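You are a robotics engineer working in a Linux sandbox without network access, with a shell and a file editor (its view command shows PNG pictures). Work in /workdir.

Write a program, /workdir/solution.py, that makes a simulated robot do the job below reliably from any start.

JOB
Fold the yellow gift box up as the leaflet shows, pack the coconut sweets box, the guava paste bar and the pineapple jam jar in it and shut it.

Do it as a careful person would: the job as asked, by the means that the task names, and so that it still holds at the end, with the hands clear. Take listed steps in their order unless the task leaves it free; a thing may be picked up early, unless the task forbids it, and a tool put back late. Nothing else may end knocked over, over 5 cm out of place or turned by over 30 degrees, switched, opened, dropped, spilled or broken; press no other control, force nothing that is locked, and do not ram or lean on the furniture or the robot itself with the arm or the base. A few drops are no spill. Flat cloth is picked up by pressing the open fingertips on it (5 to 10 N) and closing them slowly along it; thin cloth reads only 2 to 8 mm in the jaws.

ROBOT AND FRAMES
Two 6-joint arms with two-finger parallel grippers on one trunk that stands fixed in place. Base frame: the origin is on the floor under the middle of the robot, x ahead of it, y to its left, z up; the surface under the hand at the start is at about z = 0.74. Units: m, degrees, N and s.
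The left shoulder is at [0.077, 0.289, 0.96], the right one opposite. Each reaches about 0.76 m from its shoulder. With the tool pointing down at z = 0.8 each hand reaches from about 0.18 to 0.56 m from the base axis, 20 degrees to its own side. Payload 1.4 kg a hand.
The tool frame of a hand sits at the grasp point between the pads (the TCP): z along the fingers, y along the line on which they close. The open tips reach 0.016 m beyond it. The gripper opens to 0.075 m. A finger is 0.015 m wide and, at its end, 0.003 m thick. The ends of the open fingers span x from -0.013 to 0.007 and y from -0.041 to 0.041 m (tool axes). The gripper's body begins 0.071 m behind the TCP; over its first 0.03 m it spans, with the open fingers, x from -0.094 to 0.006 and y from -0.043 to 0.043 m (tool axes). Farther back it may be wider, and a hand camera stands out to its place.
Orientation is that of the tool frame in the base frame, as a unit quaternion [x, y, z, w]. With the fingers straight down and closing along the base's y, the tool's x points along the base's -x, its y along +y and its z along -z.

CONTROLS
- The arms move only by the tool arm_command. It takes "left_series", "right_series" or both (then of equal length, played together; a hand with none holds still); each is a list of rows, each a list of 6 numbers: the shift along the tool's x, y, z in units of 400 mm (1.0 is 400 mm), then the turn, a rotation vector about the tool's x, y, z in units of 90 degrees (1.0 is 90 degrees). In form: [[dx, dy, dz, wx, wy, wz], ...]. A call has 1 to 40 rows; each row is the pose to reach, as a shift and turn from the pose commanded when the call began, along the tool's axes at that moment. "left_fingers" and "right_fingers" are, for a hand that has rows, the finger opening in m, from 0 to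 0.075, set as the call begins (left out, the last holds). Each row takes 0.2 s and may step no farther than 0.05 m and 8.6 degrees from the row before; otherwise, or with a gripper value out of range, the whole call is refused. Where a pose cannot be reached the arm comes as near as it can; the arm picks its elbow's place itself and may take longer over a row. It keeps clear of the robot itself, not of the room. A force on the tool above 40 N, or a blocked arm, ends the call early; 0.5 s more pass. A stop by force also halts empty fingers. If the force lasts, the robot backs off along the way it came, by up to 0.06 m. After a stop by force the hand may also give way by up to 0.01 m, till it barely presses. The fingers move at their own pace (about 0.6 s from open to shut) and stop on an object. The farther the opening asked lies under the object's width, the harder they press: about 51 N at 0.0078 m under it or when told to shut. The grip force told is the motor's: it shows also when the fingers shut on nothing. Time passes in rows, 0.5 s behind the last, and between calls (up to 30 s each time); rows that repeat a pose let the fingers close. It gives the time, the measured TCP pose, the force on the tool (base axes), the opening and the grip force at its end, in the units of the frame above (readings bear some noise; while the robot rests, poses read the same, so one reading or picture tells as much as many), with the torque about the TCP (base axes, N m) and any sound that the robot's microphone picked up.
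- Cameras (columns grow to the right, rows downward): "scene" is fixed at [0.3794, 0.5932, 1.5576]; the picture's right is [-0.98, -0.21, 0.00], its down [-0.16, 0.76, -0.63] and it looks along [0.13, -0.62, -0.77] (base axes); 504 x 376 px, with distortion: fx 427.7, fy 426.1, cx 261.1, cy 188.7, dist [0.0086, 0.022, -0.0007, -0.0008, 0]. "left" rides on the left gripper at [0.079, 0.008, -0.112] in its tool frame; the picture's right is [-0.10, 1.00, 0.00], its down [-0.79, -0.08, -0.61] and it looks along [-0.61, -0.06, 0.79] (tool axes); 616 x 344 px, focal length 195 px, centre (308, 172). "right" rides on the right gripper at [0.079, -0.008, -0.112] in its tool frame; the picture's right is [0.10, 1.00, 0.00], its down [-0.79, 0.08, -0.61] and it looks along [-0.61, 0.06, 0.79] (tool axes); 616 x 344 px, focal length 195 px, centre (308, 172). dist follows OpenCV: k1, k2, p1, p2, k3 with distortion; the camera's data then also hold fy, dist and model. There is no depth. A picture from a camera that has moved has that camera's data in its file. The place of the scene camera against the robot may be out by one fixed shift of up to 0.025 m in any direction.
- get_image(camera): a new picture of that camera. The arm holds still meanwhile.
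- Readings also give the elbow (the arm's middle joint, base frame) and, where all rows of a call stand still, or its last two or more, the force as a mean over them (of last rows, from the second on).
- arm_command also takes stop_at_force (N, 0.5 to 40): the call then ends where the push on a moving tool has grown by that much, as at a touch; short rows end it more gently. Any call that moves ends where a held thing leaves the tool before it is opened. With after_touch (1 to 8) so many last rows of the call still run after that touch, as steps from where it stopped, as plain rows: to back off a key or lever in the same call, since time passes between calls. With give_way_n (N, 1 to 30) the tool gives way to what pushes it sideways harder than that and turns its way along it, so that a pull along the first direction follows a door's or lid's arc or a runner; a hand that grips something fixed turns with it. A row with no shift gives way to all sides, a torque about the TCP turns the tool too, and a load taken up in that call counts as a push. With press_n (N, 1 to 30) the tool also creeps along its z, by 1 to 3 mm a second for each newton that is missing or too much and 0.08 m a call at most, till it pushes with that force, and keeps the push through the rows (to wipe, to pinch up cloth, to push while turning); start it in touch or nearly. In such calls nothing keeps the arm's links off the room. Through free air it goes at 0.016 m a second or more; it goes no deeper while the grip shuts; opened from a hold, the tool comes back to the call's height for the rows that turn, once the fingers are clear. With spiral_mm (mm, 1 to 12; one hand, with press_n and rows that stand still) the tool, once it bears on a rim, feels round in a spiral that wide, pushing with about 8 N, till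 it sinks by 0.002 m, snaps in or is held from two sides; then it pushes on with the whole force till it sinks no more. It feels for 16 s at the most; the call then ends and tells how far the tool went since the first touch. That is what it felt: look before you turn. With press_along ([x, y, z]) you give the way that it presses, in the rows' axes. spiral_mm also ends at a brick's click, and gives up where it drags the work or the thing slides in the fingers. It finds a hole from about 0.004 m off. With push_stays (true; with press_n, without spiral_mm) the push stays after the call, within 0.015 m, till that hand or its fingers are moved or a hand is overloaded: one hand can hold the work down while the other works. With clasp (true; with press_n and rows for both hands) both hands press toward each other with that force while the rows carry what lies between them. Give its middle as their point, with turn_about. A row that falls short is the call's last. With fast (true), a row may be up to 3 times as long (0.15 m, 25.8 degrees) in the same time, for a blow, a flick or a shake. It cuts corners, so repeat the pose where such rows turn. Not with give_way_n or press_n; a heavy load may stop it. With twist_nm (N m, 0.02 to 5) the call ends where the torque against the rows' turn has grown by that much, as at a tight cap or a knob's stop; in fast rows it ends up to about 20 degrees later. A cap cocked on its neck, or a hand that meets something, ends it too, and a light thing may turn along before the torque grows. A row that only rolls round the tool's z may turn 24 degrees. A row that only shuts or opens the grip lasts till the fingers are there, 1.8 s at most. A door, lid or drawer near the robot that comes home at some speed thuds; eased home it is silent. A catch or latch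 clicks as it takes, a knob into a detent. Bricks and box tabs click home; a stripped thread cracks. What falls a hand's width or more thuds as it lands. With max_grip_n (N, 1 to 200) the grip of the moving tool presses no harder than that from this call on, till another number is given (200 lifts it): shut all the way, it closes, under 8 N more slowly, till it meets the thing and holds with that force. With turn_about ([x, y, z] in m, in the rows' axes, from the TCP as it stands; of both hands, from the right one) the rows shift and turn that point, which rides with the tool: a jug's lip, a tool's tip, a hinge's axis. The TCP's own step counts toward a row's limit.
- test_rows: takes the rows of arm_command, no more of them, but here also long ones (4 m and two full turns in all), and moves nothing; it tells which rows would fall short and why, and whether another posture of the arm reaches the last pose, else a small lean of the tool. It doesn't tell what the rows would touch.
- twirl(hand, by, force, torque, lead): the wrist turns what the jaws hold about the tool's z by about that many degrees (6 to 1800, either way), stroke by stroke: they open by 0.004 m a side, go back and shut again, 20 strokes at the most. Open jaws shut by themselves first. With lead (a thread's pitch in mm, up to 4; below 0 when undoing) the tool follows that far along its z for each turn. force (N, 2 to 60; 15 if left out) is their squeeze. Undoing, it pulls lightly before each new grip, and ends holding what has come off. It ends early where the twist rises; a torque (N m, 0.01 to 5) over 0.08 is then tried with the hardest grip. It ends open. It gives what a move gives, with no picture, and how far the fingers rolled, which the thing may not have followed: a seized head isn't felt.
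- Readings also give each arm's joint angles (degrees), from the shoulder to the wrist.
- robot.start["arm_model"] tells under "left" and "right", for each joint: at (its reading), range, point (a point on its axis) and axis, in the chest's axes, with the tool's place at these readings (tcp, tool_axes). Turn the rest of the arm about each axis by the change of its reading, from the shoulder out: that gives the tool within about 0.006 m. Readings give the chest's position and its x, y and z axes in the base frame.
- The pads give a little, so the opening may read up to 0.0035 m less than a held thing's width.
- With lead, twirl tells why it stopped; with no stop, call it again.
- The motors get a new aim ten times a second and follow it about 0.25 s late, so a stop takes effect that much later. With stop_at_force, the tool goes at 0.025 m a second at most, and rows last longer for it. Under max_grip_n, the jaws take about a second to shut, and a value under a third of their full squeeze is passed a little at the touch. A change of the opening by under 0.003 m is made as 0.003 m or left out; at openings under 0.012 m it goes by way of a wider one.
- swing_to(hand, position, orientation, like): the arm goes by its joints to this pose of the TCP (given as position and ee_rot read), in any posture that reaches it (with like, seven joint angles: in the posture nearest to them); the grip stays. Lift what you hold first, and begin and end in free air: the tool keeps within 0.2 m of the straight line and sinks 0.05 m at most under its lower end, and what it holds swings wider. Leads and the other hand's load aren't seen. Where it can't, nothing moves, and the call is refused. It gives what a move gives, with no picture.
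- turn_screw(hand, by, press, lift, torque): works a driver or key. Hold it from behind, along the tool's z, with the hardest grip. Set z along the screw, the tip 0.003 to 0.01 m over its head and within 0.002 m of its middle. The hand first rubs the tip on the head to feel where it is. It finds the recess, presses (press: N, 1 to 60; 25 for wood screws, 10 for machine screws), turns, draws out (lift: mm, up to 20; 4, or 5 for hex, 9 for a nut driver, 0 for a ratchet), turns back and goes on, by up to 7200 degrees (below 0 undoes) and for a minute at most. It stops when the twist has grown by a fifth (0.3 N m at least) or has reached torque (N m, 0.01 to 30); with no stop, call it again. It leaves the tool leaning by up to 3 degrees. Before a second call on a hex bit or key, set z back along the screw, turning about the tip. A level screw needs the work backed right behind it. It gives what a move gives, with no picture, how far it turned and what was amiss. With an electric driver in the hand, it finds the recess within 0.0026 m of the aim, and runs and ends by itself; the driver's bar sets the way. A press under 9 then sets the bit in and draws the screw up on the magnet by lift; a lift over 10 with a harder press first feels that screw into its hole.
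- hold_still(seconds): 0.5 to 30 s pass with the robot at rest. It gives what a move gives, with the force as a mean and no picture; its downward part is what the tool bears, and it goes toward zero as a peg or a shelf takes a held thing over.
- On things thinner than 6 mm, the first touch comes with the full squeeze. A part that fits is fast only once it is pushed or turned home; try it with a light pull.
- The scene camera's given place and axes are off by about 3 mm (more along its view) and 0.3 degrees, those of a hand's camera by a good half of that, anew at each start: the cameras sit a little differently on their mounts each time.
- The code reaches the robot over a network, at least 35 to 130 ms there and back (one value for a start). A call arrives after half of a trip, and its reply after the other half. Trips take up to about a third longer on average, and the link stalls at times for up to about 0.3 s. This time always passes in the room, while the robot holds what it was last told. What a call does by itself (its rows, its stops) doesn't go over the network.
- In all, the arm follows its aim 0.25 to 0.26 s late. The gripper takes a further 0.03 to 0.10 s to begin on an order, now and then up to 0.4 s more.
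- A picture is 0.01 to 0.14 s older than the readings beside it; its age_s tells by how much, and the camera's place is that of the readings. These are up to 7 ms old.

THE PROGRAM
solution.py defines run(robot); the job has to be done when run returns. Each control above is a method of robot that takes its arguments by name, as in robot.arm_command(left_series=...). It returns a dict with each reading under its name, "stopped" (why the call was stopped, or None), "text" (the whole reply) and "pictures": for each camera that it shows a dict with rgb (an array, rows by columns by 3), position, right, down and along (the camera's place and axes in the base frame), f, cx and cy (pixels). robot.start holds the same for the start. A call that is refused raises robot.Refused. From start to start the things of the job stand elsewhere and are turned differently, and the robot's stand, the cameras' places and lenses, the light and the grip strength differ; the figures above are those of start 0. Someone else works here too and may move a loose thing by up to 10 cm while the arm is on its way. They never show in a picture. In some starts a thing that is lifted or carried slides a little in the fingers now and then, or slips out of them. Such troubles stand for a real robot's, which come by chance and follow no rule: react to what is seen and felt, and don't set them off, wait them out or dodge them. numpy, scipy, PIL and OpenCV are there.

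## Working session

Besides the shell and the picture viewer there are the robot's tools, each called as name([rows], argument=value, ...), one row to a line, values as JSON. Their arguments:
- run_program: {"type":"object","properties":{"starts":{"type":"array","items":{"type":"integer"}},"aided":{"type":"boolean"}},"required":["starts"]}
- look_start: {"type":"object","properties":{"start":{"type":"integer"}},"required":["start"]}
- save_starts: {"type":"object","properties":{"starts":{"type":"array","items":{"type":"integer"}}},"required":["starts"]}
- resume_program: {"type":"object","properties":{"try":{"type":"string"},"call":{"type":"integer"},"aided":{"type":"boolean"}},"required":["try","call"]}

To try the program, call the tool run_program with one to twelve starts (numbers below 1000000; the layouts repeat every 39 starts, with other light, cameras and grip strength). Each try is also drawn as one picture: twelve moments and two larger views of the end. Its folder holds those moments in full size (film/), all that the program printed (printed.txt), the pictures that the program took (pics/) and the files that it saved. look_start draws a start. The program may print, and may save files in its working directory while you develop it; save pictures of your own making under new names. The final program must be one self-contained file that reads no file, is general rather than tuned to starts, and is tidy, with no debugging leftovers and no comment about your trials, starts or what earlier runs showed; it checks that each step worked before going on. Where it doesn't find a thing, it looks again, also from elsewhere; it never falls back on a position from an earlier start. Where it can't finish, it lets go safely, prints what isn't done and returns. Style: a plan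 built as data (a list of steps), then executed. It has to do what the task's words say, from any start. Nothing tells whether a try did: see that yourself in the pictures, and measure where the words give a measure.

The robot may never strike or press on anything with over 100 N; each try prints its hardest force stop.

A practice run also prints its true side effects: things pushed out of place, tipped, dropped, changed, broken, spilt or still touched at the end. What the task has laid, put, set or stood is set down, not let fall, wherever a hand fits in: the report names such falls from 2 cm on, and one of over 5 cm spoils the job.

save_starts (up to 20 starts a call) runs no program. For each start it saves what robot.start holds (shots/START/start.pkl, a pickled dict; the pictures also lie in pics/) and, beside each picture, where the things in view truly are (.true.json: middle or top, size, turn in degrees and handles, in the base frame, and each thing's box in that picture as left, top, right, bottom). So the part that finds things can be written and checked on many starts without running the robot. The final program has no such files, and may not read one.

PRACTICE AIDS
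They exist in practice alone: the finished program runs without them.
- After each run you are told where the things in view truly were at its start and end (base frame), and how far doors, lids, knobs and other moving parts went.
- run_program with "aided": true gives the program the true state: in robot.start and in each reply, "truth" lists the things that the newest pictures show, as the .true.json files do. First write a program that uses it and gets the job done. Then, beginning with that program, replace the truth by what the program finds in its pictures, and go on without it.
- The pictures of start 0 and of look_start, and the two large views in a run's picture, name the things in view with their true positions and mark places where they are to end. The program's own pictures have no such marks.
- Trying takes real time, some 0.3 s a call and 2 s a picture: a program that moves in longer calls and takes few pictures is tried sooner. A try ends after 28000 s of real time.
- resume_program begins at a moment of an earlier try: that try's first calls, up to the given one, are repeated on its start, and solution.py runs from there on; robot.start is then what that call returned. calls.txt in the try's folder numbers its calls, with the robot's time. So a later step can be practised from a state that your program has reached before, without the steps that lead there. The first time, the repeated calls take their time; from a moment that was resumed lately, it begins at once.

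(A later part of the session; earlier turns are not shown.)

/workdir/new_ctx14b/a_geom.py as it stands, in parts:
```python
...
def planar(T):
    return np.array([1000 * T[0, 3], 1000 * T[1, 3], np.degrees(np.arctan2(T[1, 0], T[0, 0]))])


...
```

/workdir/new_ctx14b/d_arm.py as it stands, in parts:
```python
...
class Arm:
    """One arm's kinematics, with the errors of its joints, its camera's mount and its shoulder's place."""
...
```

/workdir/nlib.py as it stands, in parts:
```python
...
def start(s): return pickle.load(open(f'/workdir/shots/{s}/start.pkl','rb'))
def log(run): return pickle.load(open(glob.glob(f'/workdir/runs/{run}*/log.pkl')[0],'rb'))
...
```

```bash
cd /workdir && cat new/d_arm.py new/z_dev.py; cat runs/113_start282/printed.txt; tail -n +1 runs/113_start282/calls.txt | sed -n 1,200p | cut -c1-160 | tail -80
```

```text
# ------------------------------------------------------------------ the arms

# For each joint that moves: its reading's index, its friction as an angle, its stiffness (N m per radian) and its play.
JOINTS = [0, 1, 3, 4, 5, 6]
FRICTION = np.radians([0.31, 1.2, 0.85, 0.70, 0.74, 0.68])
STIFFNESS = np.array([80.0, 80.0, 80.0, 11.0, 10.0, 10.0])
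PLAY = np.radians([0.18, 0.0, 0.0, 0.0, 0.06, 0.08])
# How large an arm's errors may be: six joint offsets, two sags, the camera's shift and turn, the shoulder's shift.
ERROR_SPREAD = np.r_[np.radians([0.7, 1, 1, 2, 2, 2, 0.7, 0.5]), [0.002] * 3, [0.003] * 3, [0.004] * 3]
TIP = np.array([0.0, 0.0, 0.016])
NO_PUSH = (0, 0, 0)
CUBE = np.array([(x, y, z) for x in (-1, 1) for y in (-1, 1) for z in (-1, 1)])
FINGER = np.array([(x, y, z) for z, back, thick in ((17, -7, 4), (-52, -80, 24))
                   for x in (back, 8) for y in (-2, thick)])


class Arm:
    """One arm's kinematics, with the errors of its joints, its camera's mount and its shoulder's place."""

    def __init__(self, start, hand):
        model = start["arm_model"][hand]
        chest = pose(start["chest position"], np.array(start["chest axes"]).T)
        self.hand = hand
        self.q0 = np.radians(model["at"])[JOINTS]
        self.limits = np.radians(model["range"])[JOINTS]
        self.points = apply(chest, np.array(model["point"])[JOINTS])
        self.axes = unit(np.array(model["axis"])[JOINTS] @ chest[:3, :3].T)
        self.home = chest @ pose(model["tcp"], Rotation.from_matrix(np.array(model["tool_axes"]).T).as_matrix())
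        self.errors, self.heading, self.push = np.zeros(len(ERROR_SPREAD)), np.zeros(6), np.zeros(3)
        self.read(start)
        self.command, self.goal = self.chain(self.q)[0], self.pose()
        self.mount = inv(self.command) @ camera_pose(start["pictures"][hand])

    def chain(self, q):
        """The tool's pose, and each joint's place and axis."""
        R, t = np.eye(3), np.zeros(3)
        points, axes = np.empty((6, 3)), np.empty((6, 3))
        for i in range(6):
            points[i], axes[i] = R @ self.points[i] + t, R @ self.axes[i]
            R = R @ spin(self.axes[i] * (q[i] - self.q0[i]))
            t = points[i] - R @ self.points[i]
        return pose(t, R) @ self.home, points, axes

    def solve(self, goal, q):
        """Joint angles for a pose, and how many degrees they keep from their limits (negative: out of reach)."""
        q = np.array(q, float)
        for _ in range(40):
            T, points, axes = self.chain(q)
            miss = np.r_[goal[:3, 3] - T[:3, 3], rotvec(goal[:3, :3] @ T[:3, :3].T)]
            if np.abs(miss).max() < 3e-5:
                q = (q - self.limits.mean(1) + np.pi) % (2 * np.pi) - np.pi + self.limits.mean(1)
                return q, self.leeway(q)
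            J = np.vstack([np.cross(axes, T[:3, 3] - points).T, axes.T])
            dq = np.linalg.solve(J.T @ J + 1e-5 * np.eye(6), J.T @ miss)
            q += dq * min(1.0, 0.3 / np.abs(dq).max())
        return q, -180

    def leeway(self, q):
        """How many degrees the joints keep from their limits, and the elbow from being straight."""
        return np.degrees(min(*(q - self.limits[:, 0]), *(self.limits[:, 1] - q), q[2] - np.radians(12)))

    def read(self, reply):
        T = pose(reply[self.hand + "_position"], Rotation.from_quat(reply[self.hand + "_ee_rot"]).as_matrix())
        self.q = self.solve(T, np.radians(reply[self.hand + "_joint angles"])[JOINTS])[0]
        self.width = 1000 * reply[self.hand + "_gripper_width"]

    def bias(self, q, heading):
        """How far the links stand from the motors' readings: offsets, play and the wrist's sag."""
        T, points, axes = self.chain(q)
        load = np.sum(np.cross(apply(T, (-0.04, 0, -0.1)) - points[3:5], (0, 0, -9.0)) * axes[3:5], axis=1)
        return self.errors[:6] - PLAY * heading + np.r_[0, 0, 0, (self.errors[6:8] + (0.008, 0)) * load, 0]

    def links(self):
        return self.q + self.bias(self.q, self.heading)

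    def pose(self, links=None):
        """The tool's true pose."""
        return pose(self.errors[14:]) @ self.chain(self.links() if links is None else links)[0]

    def lag(self):
        """How far (mm) the tool has stayed behind its goal."""
        return gap(self.pose(), self.goal)[0]

    def reach(self, goal, links):
        """The links' angles for a true pose, and their leeway. Rather than overstretch, the arm stops short."""
        for short in range(0, 31, 3):
            inward = short / 1000 * unit(self.points[1] - goal[:3, 3])
            found, leeway = self.solve(pose(inward - self.errors[14:]) @ goal, links)
            if leeway > -90 and found[2] > np.radians(35):
                break
        return found, min(leeway, 15 - short) if short else leeway

    def camera(self, q, heading):
        """The hand camera's true pose, for joint readings and the ways in which the joints last turned."""
        return self.pose(q + self.bias(q, heading)) @ self.mount @ twist(self.errors[8:14])

    def hulls(self):
        """Sets of points whose convex hulls cover the arm."""
        T = self.pose()
        joints = [*self.chain(self.links())[1][1:], apply(T, (-0.044, 0, -0.11))]
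        links = [np.r_[a + 0.04 * CUBE, b + 0.04 * CUBE] for a, b in zip(joints, joints[1:])]
        hand = [(FINGER + (0, self.width / 2, 0)) * (1, s, 1) for s in (1, -1)] + [CUBE * (53, 44, 16) - (46, 0, 70)]
        return links + [apply(T, part / 1000) for part in hand]

    def commands(self, goals, pushes):
        """Commanded poses that make the tool follow true poses, and push, despite the joints' friction and give."""
        q, heading, links, commands = self.q.copy(), self.heading.copy(), self.links(), []
        for goal, push in zip(goals, pushes):
            links, leeway = self.reach(goal, links)
            wanted = links - self.bias(links - self.errors[:6], heading)
            moving = np.abs(wanted - q) > np.radians(0.1)
            heading, q = np.where(moving, np.sign(wanted - q), heading), np.where(moving, wanted, q)
            _, points, axes = self.chain(q)
            torques = np.sum(np.cross(apply(goal, TIP) - points, push) * axes, axis=1)
            target = q + FRICTION * heading + torques / STIFFNESS
            if leeway < -90 or self.leeway(target) < -4:
                raise Trouble(f"the {self.hand} arm can't reach {np.round(goal[:3, 3], 3)}")
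            commands.append(self.chain(np.clip(target, self.limits[:, 0] + 0.01, self.limits[:, 1] - 0.01))[0])
        return commands, heading

    def route(self, goal):
        """Poses that lead from where the tool is to a goal, with all joints turning evenly."""
        self.goal, links = self.pose(), self.links()
        end = max((self.reach(goal, q) for q in (links, self.q0)), key=lambda found: found[1])[0]
        return [self.pose(links + s * (end - links)) for s in np.linspace(0, 1, 7)[1:-1]] + [goal]


def in_step(paths, step, turn):
    """Cut the hands' paths, which have equally many poses, into steps of limited length (mm) and turn."""
    cut = {hand: [] for hand in paths}
    for i in range(1, min(map(len, paths.values()))):
        count = int(np.max([np.divide(gap(*path[i - 1:i + 1]), (step, turn)) for path in paths.values()])) + 1
        for hand, path in paths.items():
            cut[hand] += [between(path[i - 1], path[i], (k + 1) / count) for k in range(count)]
    return cut


class Rig:
    """Both arms, the cameras and the link to the robot."""

    def __init__(self, robot):
        self.robot, self.reply, self.clicks = robot, robot.start, 0
        self.arm = {hand: Arm(robot.start, hand) for hand in HANDS}
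        self.scene = camera_pose(robot.start["pictures"]["scene"])

    def call(self, control, **arguments):
        try:
            self.reply = getattr(self.robot, control)(**arguments)
        except self.robot.Refused as refusal:
            raise Trouble(f"the robot refused: {refusal}") from None
        self.clicks += self.reply["text"].count("click")
        for arm in self.arm.values():
            arm.read(self.reply)

    def wait(self, seconds):
        self.call("hold_still", seconds=seconds)

    def view(self, camera, doubt=(1.5, 0.25)):
        picture = self.robot.get_image(camera=camera)["pictures"][camera]
        arm = self.arm.get(camera)
        T = arm.camera(arm.q, arm.heading) if arm else self.scene
        hulls = [hull for other in self.arm.values() for hull in other.hulls()[5 * (other is arm):]]
        return View(picture, T, doubt, hulls)

    def move(self, paths, openings=None, pushes=None, step=25, turn=5, hold=1, load=0, **options):
        """Take the hands through true poses together, setting their openings (mm) and pushes (N) on the way.

        Load is the least opening at which a carried thing counts as still held."""
        count = max(map(len, paths.values()))
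        goals = in_step({h: [self.arm[h].goal] + p + p[-1:] * (count - len(p)) for h, p in paths.items()}, step, turn)
        pushes = {hand: np.array((pushes or {}).get(hand, self.arm[hand].push), float) for hand in paths}
        options.update({hand + "_fingers": float(np.clip(mm, 0, 75)) / 1000 for hand, mm in (openings or {}).items()})
        for _ in range(4):
            if self.follow(goals, pushes, hold, options):
                return
            stopped = self.reply["stopped"] or "out of reach"
            self.resync(paths)
            if "left the tool" not in stopped or any(self.arm[hand].width < load - 1 for hand in paths):
                break
            misses = [[gap(self.arm[hand].goal, T) for T in path] for hand, path in goals.items()]
            goals = {hand: path[np.argmin(np.sum(misses, (0, 2))):] for hand, path in goals.items()}
        raise Trouble(f"the move was stopped: {stopped}")

    def follow(self, goals, pushes, hold, options):
        """Send the rows for the hands' goals, and tell whether all of them were played."""
        plans = {hand: self.arm[hand].commands(path, np.linspace(self.arm[hand].push, pushes[hand], len(path) + 1)[1:])
                 for hand, path in goals.items()}
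        rows = in_step({hand: [self.arm[hand].command] + plan[0] + plan[0][-1:] * hold
                        for hand, plan in plans.items()}, 48, 8.3)
        for hand in goals:
            arm = self.arm[hand]
            arm.goal, arm.heading, arm.push = goals[hand][-1], plans[hand][1], pushes[hand]
        while all(rows.values()):
            steps = {hand: [inv(self.arm[hand].command) @ T for T in part[:40]] for hand, part in rows.items()}
            count = min(next((i for i, D in enumerate(part) if norm(rotvec(D)) > 2.7), len(part))
                        for part in steps.values())
            series = {hand + "_series": [np.r_[D[:3, 3] / 0.4, rotvec(D) / (np.pi / 2)].tolist() for D in part[:count]]
                      for hand, part in steps.items()}
            self.call("arm_command", **series, **options)
            if self.reply["stopped"] or "out of reach" in self.reply["text"]:
                return False
            for hand, part in rows.items():
                self.arm[hand].command, rows[hand] = part[count - 1], part[count:]
        return True

    def resync(self, moved):
        """Rows count from the commanded poses, which a stop leaves uncertain: set them to where the hands are."""
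        for hand, arm in self.arm.items():
            arm.command, arm.push, now = arm.chain(arm.q)[0], np.zeros(3), self.reply
            if hand in moved:
                with suppress(Trouble):
                    self.call("swing_to", hand=hand, position=now[hand + "_position"],
                              orientation=now[hand + "_ee_rot"], like=now[hand + "_joint angles"])
                arm.goal = arm.pose()


# ---- development aids
import pickle, time
NAMES={'front':'front wall','back':'back wall','lid':'lid','tuck':'tuck flap'}
for _w in HANDS: NAMES.update({_w+' front ear':_w+' front ear',_w+' back ear':_w+' back ear',_w+' outer':_w+' outer wall',_w+' top':_w+' wall top',_w+' inner':_w+' inner wall',_w+' wing':_w+' lid wing'})
def short(k): return k if ' ' not in k else k[0].upper()+''.join(w[0] for w in k.split()[1:])
def true_angles(things):
    T={t['name']:t for t in things or []}; return {k:T['yellow gift box '+v]['now'] for k,v in NAMES.items() if 'yellow gift box '+v in T}
def true_box(things):
    T={t['name']:t for t in things or []}; P=[];Q=[]
    known={'front wall':(-56.5,0),'back wall':(56.5,0),'left outer wall':(0,98.2),'right outer wall':(0,-98.2)}
    for n,p in known.items():
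        if 'yellow gift box '+n in T: P.append(p); Q.append(T['yellow gift box '+n]['pivot'][:2])
    if 'yellow gift box' in T: P.append((0,0)); Q.append(T['yellow gift box']['centre'][:2])
    if len(P)<2: return None
    P=np.array(P)@[1,1j];Q=np.array(Q)@[1,1j]*1000
    a=np.angle(np.sum((Q-Q.mean())*np.conj(P-P.mean()))); t=Q.mean()-P.mean()*np.exp(1j*a)
    return place(t.real,t.imag,np.degrees(a))
import sys
DETAIL=[]
def both(*a): note(*a); print(*a)
def note(*a): DETAIL.append(' '.join(map(str,a)))
np.set_printoptions(precision=2, suppress=True, linewidth=200)
class Spy:
    def __init__(s,robot): s.robot=robot; s.start=robot.start; s.Refused=robot.Refused; s.log=[]; s.n=0; s.truth=robot.start.get('truth'); s.job=None; s.marks={}; s.step=''; s.t=0
    def __getattr__(s,name):
        def call(**kw):
            r=getattr(s.robot,name)(**kw); s.n+=1; s.truth=r.get('truth',s.truth); s.t=r.get('t',s.t)
            f=sys._getframe(1); where=[]
            while f: where+=[(f.f_code.co_name,f.f_lineno)]; f=f.f_back
            where=[w for w in where if w[0] not in('call','follow','move','stay','<listcomp>','<genexpr>','view','wait')]; where=where[:[w[0] for w in where].index('attempt')] if 'attempt' in [w[0] for w in where] else where[:1]
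            J=s.job; e=dict(n=s.n,name=name,step=s.step,where=where,r=dict(r),kw={k:v for k,v in kw.items() if not k.endswith('series')})
            if 'pictures' in r: e['r']['pictures']={c:dict(p,rgb=cv2.imencode('.png',p['rgb'])[1]) for c,p in r['pictures'].items()}
            if J: e.update(gauge=getattr(J,'gauge',np.eye(4)),box=J.box,angle=dict(J.angle),loose=set(J.loose),grip=J.grip and tuple(J.grip),scene=J.rig.scene,arm={h:dict(goal=a.goal,errors=a.errors.copy(),heading=a.heading,q=a.q,push=a.push,width=a.width,mount=a.mount) for h,a in J.rig.arm.items()})
            s.log.append(e)
            if r.get('stopped') or 'out of reach' in r['text']: note('  !',s.n,(r['stopped'] or 'reach')[:50],where[-1:])
            return r
        return call
    def save(s): open('detail.txt','w').write('\n'.join(DETAIL)+'\n'); pickle.dump(s.log,open('log.pkl','wb')); pickle.dump(s.marks,open('marks.pkl','wb'))
def angles_text(A,names=None): return ' '.join('%s%.0f'%(short(k),v) for k,v in A.items() if (abs(v)>1.5 if names is None else k in names))
GRIPS=lambda: [*FRONT.values(),TURNING,SIDE,*LID.values()]
class Dev(Job):
    def look(s,*changed):
        spy=s.rig.robot
        if type(spy.robot).__name__=='Mock': s.loose.update(changed); s.angle['front']=max(s.angle['front'],41*('front' in changed)); return
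        Job.look(s,*changed); B=true_box(spy.truth); A=true_angles(spy.truth)
        if B is not None:
            s.gauge=getattr(s,'gauge',np.eye(4)); d=planar(s.box)-planar(s.gauge@B); bad={k:s.angle[k]-v for k,v in A.items() if abs(s.angle[k]-v)>(5 if k in('front','back','lid','tuck') else 25 if k not in changed else 18)}
            if norm(d[:2])>6 or abs(d[2])>2 or bad: note('  look',spy.n,d.round(),angles_text(bad))
_search,_fit=search_good,fit_good
def _report(kind,good,T,score):
    J=SPY[0].job; J.gauge=getattr(J,'gauge',np.eye(4)); t=[t for t in SPY[0].truth or [] if t['name']==good.name]
    d=np.r_[1000*(T[:3,3]-apply(J.gauge,t[0]['centre']))+(0,0,good.size[2]/2),0 if good is JAR else (planar(T)[2]-t[0]['yaw']+90)%180-90].round().astype(int).tolist() if t else None
    if score<.6 or d and norm(d[:2])>7: note('  ',kind,SPY[0].n,good.name[:4],'%.2f'%score,d)
def search_good(view,good,near,far):
    if SPY and type(SPY[0].robot).__name__=='Mock': return (near if far<=40 else SPY[0].robot.good(good.name)),1
    r=_search(view,good,near,far)
    if SPY and far!=40: _report('search',good,*r)
    return r
def fit_good(views,good,T):
    if SPY and type(SPY[0].robot).__name__=='Mock': return T,1
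    r=_fit(views,good,T)
    if SPY and len(views)>1: _report('fit',good,*r)
    return r
SPY=[]
def freeze(J): return pickle.dumps(dict(job={k:(tuple(v) if k=='grip' and v else v) for k,v in J.__dict__.items() if k!='rig'},rig={k:v for k,v in J.rig.__dict__.items() if k not in('robot','reply','arm')},arm={h:dict(a.__dict__) for h,a in J.rig.arm.items()}))
def thaw(spy,blob):
    S=pickle.loads(blob); J=Dev.__new__(Dev); J.__dict__.update(S['job']); J.rig=rig=Rig.__new__(Rig); rig.__dict__.update(S['rig'],robot=spy,reply=spy.start,arm={})
    if J.grip: J.grip=next((g for g in GRIPS() if tuple(g)[:2]+tuple(g)[3:6]==J.grip[:2]+J.grip[3:6]),None) or Grip(*J.grip)
    for h,d in S['arm'].items(): rig.arm[h]=Arm.__new__(Arm); rig.arm[h].__dict__.update(d)
    return J
def dev_run(robot,last=99,run=None,first=0,attempts=None,at=None):
    spy=Spy(robot); SPY.append(spy)
    if run: spy.n,blob=pickle.load(open(f'/workdir/runs/{run}/marks.pkl','rb'))[first]; J=thaw(spy,blob)
    else: J=Dev(spy)
    if at:
        e=next(e for e in pickle.load(open(f'/workdir/runs/{run}/log.pkl','rb')) if e['n']==at); J.box,J.angle,J.loose,J.grip=e['box'],e['angle'],e['loose'],None; spy.n=at; spy.job=J; J.rig.clicks=0
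        for h,a in J.rig.arm.items(): a.read(spy.start); a.heading=e['arm'][h]['heading']
        J.rig.resync(HANDS)
    spy.job=J
    try:
        for k,step in list(enumerate(PLAN))[first:last+1]:
            spy.step=k; spy.marks[k]=(spy.n,freeze(J)); before=true_angles(spy.truth)
            for _ in range(attempts or step.tries):
                ok=attempt(J,step); B=true_box(spy.truth); A=true_angles(spy.truth)
                if k==0 and B is not None: J.gauge=J.box@inv(B); note('gauge',planar(J.box)-planar(B),J.edge)
                (note if ok else both)(k,'ok' if ok else 'FAIL','n%d t%d'%(spy.n,spy.t),'' if B is None else '(%d,%d,%d)'%tuple(planar(B)),angles_text(A,[n for n in A if abs(A[n]-before.get(n,A[n]))>2 or n in step.creases]))
                if ok: break
            else: return
            spy.marks[k+1]=(spy.n,freeze(J))
        if last==99: J.withdraw(); print('END',spy.n,spy.t,'lid est %.1f'%J.angle['lid'])
    finally: spy.save()
raise the front wall: the move was stopped: out of reach
raise the back wall: the left arm can't reach [0.299 0.109 0.834]
raise the back wall: the left arm can't reach [0.3   0.109 0.833]
raise the back wall: the left arm can't reach [0.3   0.109 0.834]
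Not done: raise the back wall; turn the box toward the robot; fold the right back ear in; fold the right front ear in; fold the left back ear in; fold the left front ear in; raise the left wall; lock the left wall; raise the right wall; lock the right wall; pack the coconut sweets box; pack the guava paste bar; pack the pineapple jam jar; turn the box back; fold the right wing in; fold the left wing in; fold the tuck flap; shut the lid; press the lid home
33 52.5 s get_image
34 57.7 s arm_command
35 57.7 s get_image
36 57.8 s get_image
37 63.2 s arm_command
38 64.7 s arm_command
39 64.7 s get_image
40 64.8 s get_image
41 68.6 s arm_command
42 78.7 s arm_command
43 78.7 s get_image
44 78.8 s get_image
45 78.8 s get_image
46 80.5 s arm_command
47 81.9 s arm_command
48 82.8 s arm_command
49 85.6 s arm_command
50 87.6 s arm_command
51 87.6 s get_image
52 87.7 s get_image
53 87.7 s get_image
54 90.2 s arm_command
55 90.2 s get_image
56 90.3 s get_image
57 90.4 s get_image
58 91.8 s arm_command
59 93.2 s arm_command
60 94.1 s arm_command
61 95.7 s arm_command
62 97.7 s arm_command
63 97.7 s get_image
64 97.8 s get_image
65 97.8 s get_image
66 101.5 s arm_command
67 105.1 s arm_command
68 105.1 s get_image
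69 105.2 s get_image
70 105.2 s get_image
71 107.1 s arm_command
72 108.5 s arm_command
73 109.8 s arm_command
74 112.2 s arm_command
75 113.7 s arm_command
76 115.3 s arm_command
77 117.6 s arm_command
78 119.9 s arm_command
79 124.4 s hold_still
80 125.8 s arm_command
81 127.1 s arm_command
82 130.5 s arm_command
83 130.5 s get_image
84 130.6 s get_image
85 130.7 s get_image
86 133.5 s arm_command
87 134.4 s arm_command
88 138.0 s arm_command
89 139.6 s arm_command
90 141.5 s arm_command
91 145.3 s arm_command
92 145.3 s get_image
93 145.4 s get_image
94 145.5 s get_image
95 147.1 s arm_command
96 149.1 s arm_command
97 151.5 s arm_command
98 151.5 s get_image
99 151.6 s get_image
100 151.6 s get_image
101 153.3 s arm_command
102 155.3 s arm_command
103 157.6 s arm_command
104 157.7 s get_image
105 157.7 s get_image
106 157.8 s get_image
107 159.4 s arm_command
108 161.4 s arm_command
109 163.8 s arm_command
110 163.8 s get_image
111 163.9 s get_image
112 163.9 s get_image
```

```bash
cd /workdir && cat new/a_geom.py new/b_blank.py; cat ndry.py; cat nlib.py; cat ngeo.py; ls runs/113_start282
```

```text
"""Folds a flat gift box with two arms, packs three sweets in it and shuts it.

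Poses are 4 x 4 matrices in the base frame, in metres. The box's own frame has u toward the lid, v to its left
and z up; places on the box are written in millimetres and all angles in degrees.
"""
from collections import namedtuple
from contextlib import suppress

import cv2
import numpy as np
from numpy.linalg import inv, norm
from scipy.ndimage import map_coordinates
from scipy.optimize import least_squares
from scipy.spatial.transform import Rotation

HANDS = ("left", "right")
OTHER = {"left": "right", "right": "left"}
SIGN = {"left": 1, "right": -1}
TABLE = 0.74


class Trouble(Exception):
    """A step can't be carried on as it was begun."""


# ------------------------------------------------------------------ geometry

def unit(v):
    v = np.asarray(v, float)
    return v / (norm(v, axis=-1, keepdims=True) + 1e-12)


def cs(degrees):
    return np.cos(np.radians(degrees)), np.sin(np.radians(degrees))


def way(degrees):
    """Direction in a frame's x-z plane."""
    return np.insert(cs(degrees), 1, 0)


def spin(vector):
    return cv2.Rodrigues(np.array(vector, float))[0]


def rot(axis, degrees):
    axis = np.eye(3)["xyz".index(axis)] if isinstance(axis, str) else axis
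    return spin(np.radians(degrees) * unit(axis))


def rotvec(R):
    return Rotation.from_matrix(R[:3, :3]).as_rotvec()


def pose(position=(0, 0, 0), R=np.eye(3)):
    T = np.eye(4)
    T[:3, :3], T[:3, 3] = R, position
    return T


def shift(x=0, y=0, z=0):
    return pose(np.array([x, y, z]) / 1000)


def twist(x):
    return pose(x[:3], spin(x[3:6]))


def apply(T, points):
    return np.asarray(points) @ T[:3, :3].T + T[:3, 3]


def between(A, B, s):
    return pose(A[:3, 3] + s * (B[:3, 3] - A[:3, 3]), A[:3, :3] @ spin(s * rotvec(A[:3, :3].T @ B[:3, :3])))


def gap(A, B):
    """Distance (mm) and turn between two poses."""
    return 1000 * norm(A[:3, 3] - B[:3, 3]), np.degrees(norm(rotvec(A[:3, :3].T @ B[:3, :3])))


def place(x, y, yaw):
    """Pose of something that lies on the table."""
    return pose((x / 1000, y / 1000, TABLE), rot("z", yaw))


def planar(T):
    return np.array([1000 * T[0, 3], 1000 * T[1, 3], np.degrees(np.arctan2(T[1, 0], T[0, 0]))])


def aim(at, fingers, camera, side=0.0):
    """Hand pose with the fingertips at a place (mm). With side, it is the tip that lies so far along the tool's y."""
    z = unit(fingers)
    y = unit(np.cross(z, camera))
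    R = np.stack([np.cross(y, z), y, z], 1)
    return pose((np.array(at) - R @ (0, side, 16)) / 1000, R)


def poke(at, lean, heading, camera):
    """Hand pose with the fingers leaning toward one heading and the camera standing out toward another."""
    R = rot("z", heading) @ rot("y", -lean)
    return aim(at, R @ (0, 0, -1), R @ rot("z", camera - heading) @ (1, 0, 0))


def polar(r, angle, along=0.0, off=0.0):
    """Point in a crease's frame, on a flap that stands at an angle; off is toward the flap's outer face."""
    return r * way(angle) + off * way(angle - 90) + (0, along, 0)


def jaws(angle, r, along, slant=0.0, camera=1, off=0.0, tilt=None, side=0.0):
    """Hand pose in a crease's frame: the fingers lie in the flap's plane, or at tilt, and point at the crease."""
    R = rot("y", -(angle if tilt is None else tilt)) @ rot("z", slant)
    return aim(polar(r, angle, along, off), R @ (-1, 0, 0), R @ (0, camera, 0), side)


# ------------------------------------------------------------------ the blank

CARD = 2.7
CURLED, LOCKED = (55, 60), (83, 97)
Panel = namedtuple("Panel", "parent crease outward outline")


def cut_blank():
    """Every panel with its parent, a point on its crease, the way from there into it, and its outline."""
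    def both_halves(half):
        return half + [(u, -v) for u, v in half[::-1]]

    def arc(u, v, r, first, last, count):
        return [(u + r * cs(a)[0], v + r * cs(a)[1]) for a in np.linspace(first, last, count)]

    ear = [(60, 95), (104.5, 95), (103.5, 122), (91, 147), (63, 147), (60, 143.5)]
    inner = [(54, 156.2), (51, 206), (39.5, 206), (39, 209), (20, 209), (19.5, 206)]
    wing = [(109, 87.3), (208, 87.3), (194.5, 129.5), (156, 129.5), (135, 117), (119, 104), (111, 94)]
    panels = {
        "base": Panel(None, None, None, both_halves([(-56.5, 98.2), (56.5, 98.2)])),
        "front": Panel("base", (-56.5, 0), (-1, 0),
                       both_halves([(-56.5, 95), (-107, 95)] + arc(-107, 0, 11, 90, 15, 4))),
        "back": Panel("base", (56.5, 0), (1, 0), both_halves([(56.5, 95), (107.5, 95)])),
        "lid": Panel("back", (107.5, 0), (1, 0), both_halves([(107.5, 87.3), (216, 87.3)])),
        "tuck": Panel("lid", (216, 0), (1, 0), both_halves([(216, 82.5)] + arc(238.5, 60.5, 22, 90, 0, 5))),
    }
    for side, s in SIGN.items():
        for name, parent, v, outline in (
                ("front ear", "front", 95, [(-u, v) for u, v in ear]),
                ("back ear", "back", 95, ear),
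                ("outer", "base", 98.2, [(-57, 98.2), (57, 98.2), (57, 149.3), (-57, 149.3)]),
                ("top", side + " outer", 149.3, [(-54, 149.3), (54, 149.3), (54, 156.2), (-54, 156.2)]),
                ("inner", side + " top", 156.2, inner + [(-u, v) for u, v in inner[::-1]]),
                ("wing", "lid", 87.3, wing)):
            panels[f"{side} {name}"] = Panel(parent, (0, s * v), (0, s), [(u, s * v) for u, v in outline])
    return panels


PANELS = cut_blank()


def panel_poses(angle):
    """How each panel has moved from where it lay in the flat blank."""
    poses = {"base": np.eye(4)}
    for name, panel in list(PANELS.items())[1:]:
        pivot = np.array([*panel.crease, CARD / 2]) / 1000
        R = rot((panel.outward[1], -panel.outward[0], 0), angle.get(name, 0))
        poses[name] = poses[panel.parent] @ pose(pivot - R @ pivot, R)
    return poses


def side_wall(side, outer, shape):
    """The angles of a side wall's three creases."""
    return {side + " outer": outer, side + " top": shape[0], side + " inner": shape[1]}


def crease_frame(name, angle):
    """Frame of a panel's crease in the box: x where the panel would lie unfolded, y along the crease."""
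    panel = PANELS[name]
    heading = np.degrees(np.arctan2(panel.outward[1], panel.outward[0]))
    return panel_poses(angle)[panel.parent] @ shift(*panel.crease, CARD / 2) @ pose(R=rot("z", heading))


def carried_by(name, parent):
    """Whether a panel moves when another one does."""
    return name is not None and (name == parent or carried_by(PANELS[name].parent, parent))


def rim_points(outline, spacing=5):
    """Points (m) along a panel's outline on its lower face, and the outline's direction there."""
    points, tangents = [], []
    for a, b in zip(np.array(outline), np.roll(outline, -1, 0)):
        count = max(1, round(norm(b - a) / spacing))
        points += [(*(a + (b - a) * (k + 0.5) / count), 0) for k in range(count)]
        tangents += [(*unit(b - a), 0)] * count
    return np.array(points) / 1000, np.array(tangents)


def face_points(outline, spacing=14):
    """Points (m) spread evenly over a panel."""
    grid = np.mgrid[-280:281:spacing, -280:281:spacing].reshape(2, -1).T + 0.5
    inside = [(u, v, CARD / 2) for u, v in grid if cv2.pointPolygonTest(np.float32(outline), (u, v), False) > 0]
    return np.reshape(inside, (-1, 3)) / 1000


FACES = {name: face_points(panel.outline) for name, panel in PANELS.items()}
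RIMS = {name: rim_points(panel.outline) for name, panel in PANELS.items()}
RIM_PANEL = np.concatenate([[name] * len(rim[0]) for name, rim in RIMS.items()])


def rims(box, angle):
    """The rim points of all panels in the base frame: on the lower and upper faces, and their directions."""
    poses = [(box @ T, RIMS[name]) for name, T in panel_poses(angle).items()]
    lower = np.concatenate([apply(T, rim[0]) for T, rim in poses])
    upper = np.concatenate([apply(T, rim[0] + (0, 0, CARD / 1000)) for T, rim in poses])
    return lower, upper, np.concatenate([rim[1] @ T[:3, :3].T for T, rim in poses])


"""dry run of the plan against a kinematic mock: python3 ndry.py [yaw] [first] [last]"""
from ngeo import *
if not os.environ.get('P'): STIFFNESS*=1e6; FRICTION*=0
class Mock:
    class Refused(Exception): pass
    def __init__(s,k=7):
        s.k=k; s.start=st=start(k); s.arm={h:Arm(st,h) for h in HANDS}; s.r={k:v for k,v in st.items() if k!='pictures'}; s.cmd={h:a.chain(a.q)[0] for h,a in s.arm.items()}; s.bad={}; s.states=[]; s.rows=0
    def good(s,name):
        t=[t for t in things(s.k)+things(s.k,'right') if t['name']==name][0]; return pose((*t['centre'][:2],.75),rot('z',t['yaw']))
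    def flag(s,what,v,extra=''):
        f=sys._getframe(2); w=[]
        while f.f_code.co_name not in('attempt','<module>'): w.append('%s:%d'%(f.f_code.co_name,f.f_lineno)); f=f.f_back
        w=[x for x in w if x.split(':')[0] not in('call','follow','move','stay','prepare')]
        if v<s.bad.get(what,(1e9,))[0]: s.bad[what]=(round(v),extra,'<'.join(w[-3:]),len(s.states))
    def arm_command(s,**kw):
        hs=[h for h in HANDS if h+'_series' in kw]; n=len(kw[hs[0]+'_series']); s.rows+=n; J=s.job
        for h in hs:
            if h+'_fingers' in kw: s.r[h+'_gripper_width']=kw[h+'_fingers'] or (PLAN[s.spy.step].arguments[0].size[1]/1000 if PLAN[s.spy.step].action is pack and kw.get('max_grip_n') ==22 else .05 if kw.get('max_grip_n')==8 else .0025 if 'max_grip_n' in kw else 0)
        for i in range(n):
            for h in hs:
                a=s.arm[h]; row=np.array(kw[h+'_series'][i]); T=s.cmd[h]@pose(row[:3]*.4,spin(row[3:]*np.pi/2)); a.q,m=a.solve(T,a.q)
                if m<4: s.flag('reach '+h,m,np.degrees(a.q).round())
            if i==n-1 or i%3==2:
                P={h:arm_parts(h,a.q,s.r[h+'_gripper_width']) for h,a in s.arm.items()}; s.states.append((P,J.box,dict(J.angle)))
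                d=dist(P['left'],P['right'],far=.02)
                if d[1]: s.flag('arms',d[0]*1000,d[1:])
                for h in hs:
                    V=verts(P[h])
                    if V[:,1].min()<-.46: s.flag('wall',V[:,1].min()*1000)
                    if bodyx(P[h])<.175: s.flag('trunk '+h,bodyx(P[h])*1000)
                    if lowest(P[h])<.755: s.flag('table '+h,lowest(P[h])*1000-740)
                    d=dist(P[h],GOODP,far=.01)
                    if d[1] and s.spy.step<13: s.flag('goods '+h,d[0]*1000,d[1:])
                    names=[f.f_code.co_name for f,_ in __import__('traceback').walk_stack(None)]
                    d=dist([p for p in P[h] if 'travel' in names or p[0].name!='finger'],box_parts(J.box,J.angle),far=.022 if "travel" in names else .012)
                    if d[1] and 'carry' not in names: s.flag(('travel ' if 'travel' in names else 'box ')+h,d[0]*1000,d[1:])
        for h in hs:
            a=s.arm[h]; s.cmd[h]=T=a.chain(a.q)[0]
            s.r[h+'_position']=T[:3,3].tolist(); s.r[h+'_ee_rot']=Rotation.from_matrix(T[:3,:3]).as_quat().tolist(); s.r[h+'_joint angles']=np.degrees(np.insert(a.q,2,0)).tolist()
        return dict(s.r,stopped=None,text='click' if kw.get('max_grip_n')==60 and J.rig.robot.step==12 or abs(J.rig.arm[hs[0]].push[2]+7)<.01 and J.rig.arm[hs[0]].width<1 else '')
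    def hold_still(s,seconds): return dict(s.r,stopped=None,text='')
def dry(first=1,last=99,box=(450,105,15),k=7,quiet=False):
    M=Mock(k); spy=M.spy=Spy(M); J=M.job=Dev(spy); J.box=place(*box); J.edge=306; SPY[:]=[spy]; J.rig.view=lambda c:None
    J.rig.move({h:J.rig.arm[h].route(PARK[h]) for h in HANDS})
    for i,step in list(enumerate(PLAN))[1:last+1]:
        spy.step=i; M.bad={}; M.rows=0; n=len(M.states); ok=attempt(J,step)
        if i==2: J.angle['front']=52
        if i==3: J.angle["lid"]=float(os.environ.get("LID",6))
        if i>=first:
            print(i,step.text,'' if ok else 'FAIL','rows',M.rows,'states',n)
            for w,v in M.bad.items(): print('     ',w,*v)
        if not ok: break
    return M
if __name__=='__main__':
    M=dry(*eval(sys.argv[1]) if len(sys.argv)>1 else ())
    if len(sys.argv)>2: sheet([draw(*M.states[i],eye=eval(sys.argv[3]) if len(sys.argv)>3 else (-.1,-.5,.45),f=700,size=(420,320)) for i in eval(sys.argv[2])])
"""offline helpers for the new sources"""
import glob,sys,os,json,pickle,time
for _f in sorted(glob.glob('/workdir/'+os.environ.get('SRC','new')+'/*.py')): exec(compile(open(_f).read(),_f,'exec'))
np.set_printoptions(precision=2, suppress=True, linewidth=200)
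def start(s): return pickle.load(open(f'/workdir/shots/{s}/start.pkl','rb'))
def log(run): return pickle.load(open(glob.glob(f'/workdir/runs/{run}*/log.pkl')[0],'rb'))
def things(s,cam='scene'): return json.load(open(glob.glob(f'/workdir/shots/{s}/pics/*{cam}.true.json')[0]))['things']
def sheet(ims,name='v/a.png',n=3):
    H=max(i.shape[0] for i in ims); W=max(i.shape[1] for i in ims); ims=[np.pad(i,((0,H-i.shape[0]),(0,W-i.shape[1]),(0,0))) for i in ims]
    ims=ims+[ims[0]*0]*(-len(ims)%n); cv2.imwrite(name,np.vstack([np.hstack(ims[i:i+n]) for i in range(0,len(ims),n)])[...,::-1])
def overlay(view,box,angle,k=1,text=''):
    im=cv2.resize(view.picture['rgb'],None,fx=k,fy=k,interpolation=cv2.INTER_AREA if k<1 else cv2.INTER_CUBIC)
    px,ah=view.project(rims(box,angle)[1])
    for p in (px[ah]+.5)*k-.5:
        if 0<=p[0]<im.shape[1]-1 and 0<=p[1]<im.shape[0]-1: im[int(p[1]+.5),int(p[0]+.5)]=(0,0,255)
    cv2.putText(im,text,(4,14),0,.45,(255,0,255),1); return im
_S7=start(7)
def rig_of(e):
    rig=Rig.__new__(Rig); rig.arm={h:Arm(_S7,h) for h in HANDS}; rig.scene=e['scene']
    for h,d in e['arm'].items(): rig.arm[h].__dict__.update(d); rig.arm[h].errors=np.r_[d['errors'],0,0,0][:17]
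    return rig
def view_of(e,*a):
    rig=rig_of(e); c=e['kw']['camera']; P={k:dict(p,rgb=cv2.imdecode(p['rgb'],1)) for k,p in e['r']['pictures'].items()}
    rig.robot=type('R',(),{'get_image':staticmethod(lambda camera:{'pictures':P})}); return rig.view(c,*a)
def truth_of(e): return true_box(e['r']['truth']),true_angles(e['r']['truth'])
"""offline collision model for the new sources"""
from nlib import *
src=open('/workdir/geo.py').read()
src=src[src.index('from scipy.spatial import'):src.index('def q_of')].replace("(*p,z) for p in P for z in (0,CARD)]),.003) for n,P in POLY.items()","(*p,z) for p in P.outline for z in (0,CARD)])/1000,.003) for n,P in PANELS.items()")
src=src.replace('def cyl','def cyl').replace('HAND=','HANDP=').replace('HAND[h]','HANDP[h]')
exec(src)
_G=pickle.load(open('/workdir/goods.pkl','rb'))
GOODP=[(Part(n,np.concatenate([v for k,v in _G if (k=='sweets board')==(n=='board')]),.02),np.eye(4)) for n in ('board','goods')]
def verts(P): return np.concatenate([apply(U,p.V) for p,U in P])
def bodyx(P):
    V=np.concatenate([apply(U,p.P) for p,U in P]); return V[V[:,2]<.88,0].min(initial=1)
def lowest(parts): return min(apply(U,p.V)[:,2].min() if p.name!='finger' else 9 for p,U in parts)
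def ik(h,T):
    a=ARM[h]; r=a.solve(T,a.q0)
    return r if r[1]>0 else max(r,a.solve(T,np.radians([30*SIGN[h],50,60,40,90,0])),key=lambda x:x[1])
def draw(P,B,ang,eye=(-.1,-.5,.45),f=800,size=(500,380)):
    at=B[:3,3]+[0,0,.07]
    return render([(TAB,(200,200,200)),(box_parts(B,ang),(240,190,40))]+[(P[h],(110,110,150) if h=='left' else (110,150,110)) for h in P],at+B[:3,:3]@eye,at,f=f,size=size)
calls.txt
film
film.png
pics
printed.txt
solution.py
```

```bash
cd /workdir && ./nmk "last=3"
```

```text
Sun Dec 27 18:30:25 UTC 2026
```

run_program(starts=[282])

```text
start 282: the program ran to its end; ended at 251 s after 160 calls; force stops 0; side effects: none; picture: runs/114_start282/film.png
truly, at the start (base frame, m): yellow gift box middle [0.483, 0.131, 0.741], turned -88.0 degrees; coconut sweets box middle [0.582, -0.184, 0.765], turned -68.0 degrees; yellow gift box inside top [0.487, 0.131, 0.743], turned -88.0 degrees; guava paste bar middle [0.502, -0.211, 0.762], turned -68.0 degrees; pineapple jam jar middle [0.424, -0.237, 0.769], turned -71.0 degrees; yellow gift box front wall middle [0.401, 0.128, 0.741], turned to 0.0 degrees (shut 90.0, open 0.0); yellow gift box right front ear middle [0.406, 0.009, 0.741], turned to -0.0 degrees (shut 90.0, open 0.0); yellow gift box left front ear middle [0.398, 0.248, 0.741], turned to -0.0 degrees (shut 90.0, open 0.0); yellow gift box right outer wall middle [0.486, 0.007, 0.741], turned to -0.0 degrees (shut 90.0, open 0.0); yellow gift box right wall top middle [0.487, -0.022, 0.741], turned to 0.0 degrees (shut 90.0, open 0.0); yellow gift box left outer wall middle [0.479, 0.255, 0.741], turned to -0.0 degrees (shut 90.0, open 0.0); yellow gift box right inner wall middle [0.488,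 -0.05, 0.741], turned to 0.0 degrees (shut 90.0, open 0.0); yellow gift box left wall top middle [0.478, 0.284, 0.741], turned to 0.0 degrees (shut 90.0, open 0.0); yellow gift box back wall middle [0.565, 0.133, 0.741], turned to -0.0 degrees (shut 90.0, open 0.0); yellow gift box right back ear middle [0.567, 0.014, 0.741], turned to 0.0 degrees (shut 90.0, open 0.0); yellow gift box left inner wall middle [0.477, 0.312, 0.741], turned to 0.0 degrees (shut 90.0, open 0.0)
truly, at the end (base frame, m): yellow gift box middle [0.368, 0.266, 0.741], turned 180.0 degrees; coconut sweets box middle [0.582, -0.184, 0.765], turned -68.0 degrees; yellow gift box inside top [0.368, 0.262, 0.743], turned 180.0 degrees; guava paste bar middle [0.502, -0.211, 0.762], turned -68.0 degrees; pineapple jam jar middle [0.424, -0.237, 0.769], turned -71.0 degrees; yellow gift box front wall middle [0.368, 0.338, 0.761], turned to 50.7 degrees (shut 90.0, open 0.0); yellow gift box lid middle [0.367, 0.212, 0.847], turned to 4.5 degrees (shut 90.0, open 0.0); yellow gift box right front ear middle [0.249, 0.339, 0.76], turned to 0.0 degrees (shut 90.0, open 0.0); yellow gift box tuck flap middle [0.367, 0.218, 0.924], turned to 1.0 degrees (shut 90.0, open 0.0); yellow gift box right lid wing middle [0.262, 0.214, 0.849], turned to 0.6 degrees (shut 90.0, open 0.0); yellow gift box back wall middle [0.367, 0.209, 0.767], turned to 89.4 degrees (shut 90.0, open 0.0); yellow gift box left lid wing middle [0.473, 0.212, 0.849], turned to 0.1 degrees (shut 90.0, open 0.0); yellow gift box right back ear middle [0.249, 0.203, 0.766], turned to -15.5 degrees (shut 90.0, open 0.0); yellow gift box left back ear middle [0.486, 0.201, 0.766], turned to -15.5 degrees (shut 90.0, open 0.0); yellow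 gift box right outer wall middle [0.244, 0.267, 0.741], turned to -0.8 degrees (shut 90.0, open 0.0); yellow gift box left outer wall middle [0.492, 0.265, 0.742], turned to 0.2 degrees (shut 90.0, open 0.0)
truly, parts that move: yellow gift box front wall turns from 90 (shut) to 0 (open) degrees: 0 at the start, 0 to 94.2 on the way, 50.7 at the end; yellow gift box right front ear turns from 90 (shut) to 0 (open) degrees: -0 at the start, -0 to -0 on the way, 0 at the end; yellow gift box left front ear turns from 90 (shut) to 0 (open) degrees: -0 at the start, -0 to -0 on the way, 0 at the end; yellow gift box right outer wall turns from 90 (shut) to 0 (open) degrees: -0 at the start, -0.9 to 1 on the way, -0.8 at the end; yellow gift box right wall top turns from 90 (shut) to 0 (open) degrees: 0 at the start, 0 to 0 on the way, -0 at the end; yellow gift box left outer wall turns from 90 (shut) to 0 (open) degrees: -0 at the start, -0 to 0.6 on the way, 0.2 at the end; yellow gift box right inner wall turns from 90 (shut) to 0 (open) degrees: 0 at the start, 0 to 0 on the way, -0 at the end; yellow gift box left wall top turns from 90 (shut) to 0 (open) degrees: 0 at the start, 0 to 0 on the way, 0 at the end
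```

```bash
cd /workdir && cat runs/114_start282/printed.txt runs/114_start282/detail.txt; cat ul.py; python3 - <<'P'
from nlib import *
L=log('114_start282')
for e in L:
    if e['step'] in (1,2) and e['name']=='arm_command':
        r=e['r']; print(e['n'],e['step'],e['where'][:2],planar(e['box']).round(1),'L',np.round(r['left_joint angles']),'R',np.round(r['right_joint angles']), 'OOR' if 'out of reach' in r['text'] else '')
P
```

```text
0 ok n41 t68  
1 ok n85 t126  
2 ok n109 t156  
3 ok n160 t250  
"""unaided trace: python3 ul.py RUN lo hi hand"""
from nlib import *
L=log(sys.argv[1]); lo,hi=map(int,sys.argv[2:4]); h=sys.argv[4]
for e in L:
    if lo<=e['n']<=hi:
        w='%s:%d'%e['where'][-1] if e['where'] else ''
        if e['name']=='get_image':
            if e['kw']['camera']=='left': print(e['n'],w,'look; box',planar(e['box']).round(),angles_text(e['angle'],['lid','tuck','left wing','right wing']))
            continue
        rig=rig_of(e); a=rig.arm[h]; a.read(e['r']); B=inv(e['box']); p=apply(B@a.pose(),TIP)*1000; g=apply(B@a.goal,TIP)*1000
        print(e['n'],e['name'][:5],w,'tip',p.round().astype(int),'goal',g.round().astype(int),'w%.1f/%s f%.0f'%(a.width,'%.0f'%(1000*e['kw'][h+'_fingers']) if h+'_fingers' in e['kw'] else '-',e['r'][h+'_grip_force']),(e['r']['stopped'] or '')[11:60])
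42 1 [('travel', 732), ('approach', 764)] [487.3 132.    1.9] L [20. 45.  0. 81. 32. 89. -2.] R [ 14.  -4.   0. 115.  54.  89.  -6.] 
46 1 [('drag_to_edge', 984), ('start_front', 997)] [487.3 133.5   2. ] L [19. 48.  0. 86. 24. 89. -2.] R [ 14.  -4.   0. 115.  54.  89.  -6.] 
47 1 [('drag_to_edge', 985), ('start_front', 997)] [487.3 133.5   2. ] L [19. 50.  0. 86. 22. 88. -2.] R [ 14.  -4.   0. 115.  54.  89.  -6.] 
48 1 [('drag_to_edge', 986), ('start_front', 997)] [487.3 133.5   2. ] L [19. 50.  0. 86. 22. 89. -2.] R [ 14.  -4.   0. 115.  54.  89.  -6.] 
49 1 [('drag_to_edge', 987), ('start_front', 997)] [487.3 133.5   2. ] L [ 26.  32.   0. 121.   4.  91.   5.] R [ 14.  -4.   0. 115.  54.  89.  -6.] 
50 1 [('drag_to_edge', 988), ('start_front', 997)] [487.3 133.5   2. ] L [ 26.  23.   0. 118.  17.  92.   4.] R [ 14.  -4.   0. 115.  54.  89.  -6.] 
54 1 [('travel', 732), ('approach', 764)] [416.3 131.1   1.4] L [ 22.  31.   0. 104.  22.  89.  -2.] R [ 14.  -4.   0. 115.  54.  89.  -6.] 
58 1 [('drag_to_edge', 984), ('start_front', 997)] [416.5 130.7   1.4] L [ 22.  37.   0. 108.  14.  89.  -2.] R [ 14.  -4.   0. 115.  54.  89.  -6.] 
59 1 [('drag_to_edge', 985), ('start_front', 997)] [416.5 130.7   1.4] L [ 22.  38.   0. 108.  12.  88.  -2.] R [ 14.  -4.   0. 115.  54.  89.  -6.] 
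60 1 [('drag_to_edge', 986), ('start_front', 997)] [416.5 130.7   1.4] L [ 22.  39.   0. 108.  12.  89.  -2.] R [ 14.  -4.   0. 115.  54.  89.  -6.] 
61 1 [('drag_to_edge', 987), ('start_front', 997)] [416.5 130.7   1.4] L [ 25.  33.   0. 119.   6.  90.   1.] R [ 14.  -4.   0. 115.  54.  89.  -6.] 
62 1 [('drag_to_edge', 988), ('start_front', 997)] [416.5 130.7   1.4] L [ 26.  24.   0. 115.  18.  90.   1.] R [ 14.  -4.   0. 115.  54.  89.  -6.] 
66 1 [('travel', 732), ('park', 736)] [392.5 129.5   1.1] L [ 26.  24.   0. 115.  18.  90.   1.] R [ 14.  -3.   0. 116.  54.  88.  -7.] 
67 1 [('travel', 732), ('approach', 764)] [392.5 129.5   1.1] L [ 44.   9.   0. 139.   7.  84. -48.] R [ 14.  -3.   0. 116.  54.  88.  -7.] 
71 1 [('start_front', 1008)] [392.  129.2   1.1] L [ 48.  21.   0. 148. -19.  91. -48.] R [ 14.  -3.   0. 116.  54.  88.  -7.] 
72 1 [('start_front', 1009)] [392.  129.2   1.1] L [ 48.  25.   0. 148. -23.  92. -48.] R [ 14.  -3.   0. 116.  54.  88.  -7.] 
73 1 [('start_front', 1010)] [392.  129.2   1.1] L [ 48.  26.   0. 149. -24.  91. -48.] R [ 15.  -3.   0. 116.  54.  88.  -7.] 
74 1 [('start_front', 1011)] [392.  129.2   1.1] L [ 48.  26.   0. 148. -24.  94. -49.] R [ 15.  -3.   0. 116.  54.  88.  -7.] 
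75 1 [('start_front', 1015)] [392.  129.2   1.1] L [ 40.  25.   0. 135.   1.  80. -50.] R [ 15.  -3.   0. 116.  54.  88.  -7.] 
76 1 [('start_front', 1015)] [392.  129.2   1.1] L [ 35.  30.   0. 120.  23.  70. -54.] R [ 15.  -3.   0. 116.  54.  88.  -7.] 
77 1 [('start_front', 1015)] [392.  129.2   1.1] L [ 30.  43.   0. 100.  48.  60. -60.] R [ 15.  -3.   0. 116.  54.  88.  -7.] 
78 1 [('start_front', 1015)] [392.  129.2   1.1] L [ 26.  61.   0.  73.  77.  53. -67.] R [ 15.  -3.   0. 116.  54.  88.  -7.] 
80 1 [('start_front', 1017)] [392.  129.2   1.1] L [ 26.  61.   0.  72.  80.  51. -67.] R [ 15.  -3.   0. 116.  54.  88.  -7.] 
81 1 [('start_front', 1018)] [392.  129.2   1.1] L [ 30.  38.   0.  99.  57.  57. -59.] R [ 15.  -3.   0. 116.  54.  88.  -7.] 
82 1 [('start_front', 1019)] [392.  129.2   1.1] L [ 50.   2.   0. 145.   1.  94. -48.] R [ 15.  -3.   0. 116.  54.  88.  -7.] 
86 2 [('travel', 732), ('approach', 764)] [396.6 129.9   1.3] L [ 48.   3.   0. 144.   1.  94. -49.] R [ 15.  -3.   0. 116.  54.  88.  -7.] 
90 2 [('pinch', 798), ('raise_front', 1025)] [396.4 129.9   1.3] L [ 50.   9.   0. 147.  -7.  94. -48.] R [ 15.  -3.   0. 116.  54.  88.  -7.] 
91 2 [('pinch', 799), ('raise_front', 1025)] [396.4 129.9   1.3] L [ 46.  19.   0. 146. -17.  92. -51.] R [ 15.  -3.   0. 116.  54.  88.  -7.] 
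92 2 [('shut_on_card', 782), ('pinch', 801)] [396.4 129.9   1.3] L [ 46.  19.   0. 146. -17.  93. -51.] R [ 15.  -3.   0. 116.  54.  88.  -7.] 
94 2 [('bend', 806), ('raise_front', 1026)] [396.4 129.9   1.3] L [ 30.  33.   0. 108.  33.  67. -56.] R [ 15.  -3.   0. 116.  54.  88.  -7.] 
96 2 [('bend', 806), ('raise_front', 1029)] [396.4 129.9   1.3] L [ 42.  18.   0. 138.  -5.  85. -51.] R [ 15.  -3.   0. 116.  54.  87.  -7.] 
100 2 [('carry', 816), ('raise_front', 1031)] [410.6 125.9   2.1] L [ 25.  13.   0. 145.  -0.  71. -81.] R [ 15.  -3.   0. 116.  54.  87.  -7.] 
104 2 [('bend', 806), ('release', 827)] [422.  171.7 -14.5] L [ 27.  12.   0. 155. -18.  73. -81.] R [ 15.  -3.   0. 116.  54.  87.  -7.] 
105 2 [('release', 828), ('raise_front', 1032)] [422.  171.7 -14.5] L [ 27.  13.   0. 155. -16.  73. -81.] R [ 15.  -3.   0. 116.  54.  87.  -7.] 
106 2 [('release', 830), ('raise_front', 1032)] [422.  171.7 -14.5] L [ 28.  -5.   0. 150.   5.  74. -78.] R [ 15.  -3.   0. 116.  54.  87.  -7.] 
```

```bash
cd /workdir && python3 - <<'P'
from nlib import *
a=Arm(start(7),'left'); print(np.degrees(a.limits)); a=Arm(start(7),'right'); print(np.degrees(a.limits))
P
sed -n 75,100p runs/113_start282/calls.txt; ls runs/113_start282/pics | tail -40; cat runs/113_start282/pics/$(ls runs/113_start282/pics | grep json | tail -1) | head -c 1500
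```

```text
[[-148.  173.]
 [ -88.  118.]
 [   2.  175.]
 [ -88.   88.]
 [   2.  178.]
 [-118.  118.]]
[[-148.  173.]
 [ -88.  118.]
 [   2.  175.]
 [ -88.   88.]
 [   2.  178.]
 [-118.  118.]]
75 113.7 s arm_command
76 115.3 s arm_command
77 117.6 s arm_command
78 119.9 s arm_command
79 124.4 s hold_still
80 125.8 s arm_command
81 127.1 s arm_command
82 130.5 s arm_command
83 130.5 s get_image
84 130.6 s get_image
85 130.7 s get_image
86 133.5 s arm_command
87 134.4 s arm_command
88 138.0 s arm_command
89 139.6 s arm_command
90 141.5 s arm_command
91 145.3 s arm_command
92 145.3 s get_image
93 145.4 s get_image
94 145.5 s get_image
95 147.1 s arm_command
96 149.1 s arm_command
97 151.5 s arm_command
98 151.5 s get_image
99 151.6 s get_image
100 151.6 s get_image
074_right.json
074_right.png
075_scene.json
075_scene.png
079_left.json
079_left.png
080_right.json
080_right.png
081_scene.json
081_scene.png
097_left.json
097_left.png
098_right.json
098_right.png
099_scene.json
099_scene.png
110_left.json
110_left.png
111_right.json
111_right.png
112_scene.json
112_scene.png
116_left.json
116_left.png
117_right.json
117_right.png
118_scene.json
118_scene.png
122_left.json
122_left.png
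123_right.json
123_right.png
124_scene.json
124_scene.png
128_left.json
128_left.png
129_right.json
129_right.png
130_scene.json
130_scene.png
{"position": [0.2338, 0.8148, 1.7861], "right": [-0.9511, -0.309, 0.0], "down": [-0.2313, 0.7118, -0.6632], "along": [0.2049, -0.6308, -0.7484], "f": 513.1, "cx": 261.1, "cy": 188.7, "fy": 511.1, "dist": [0.0086, 0.022, -0.0007, -0.0008, 0], "model": "radial", "age_s": 0.104}
```

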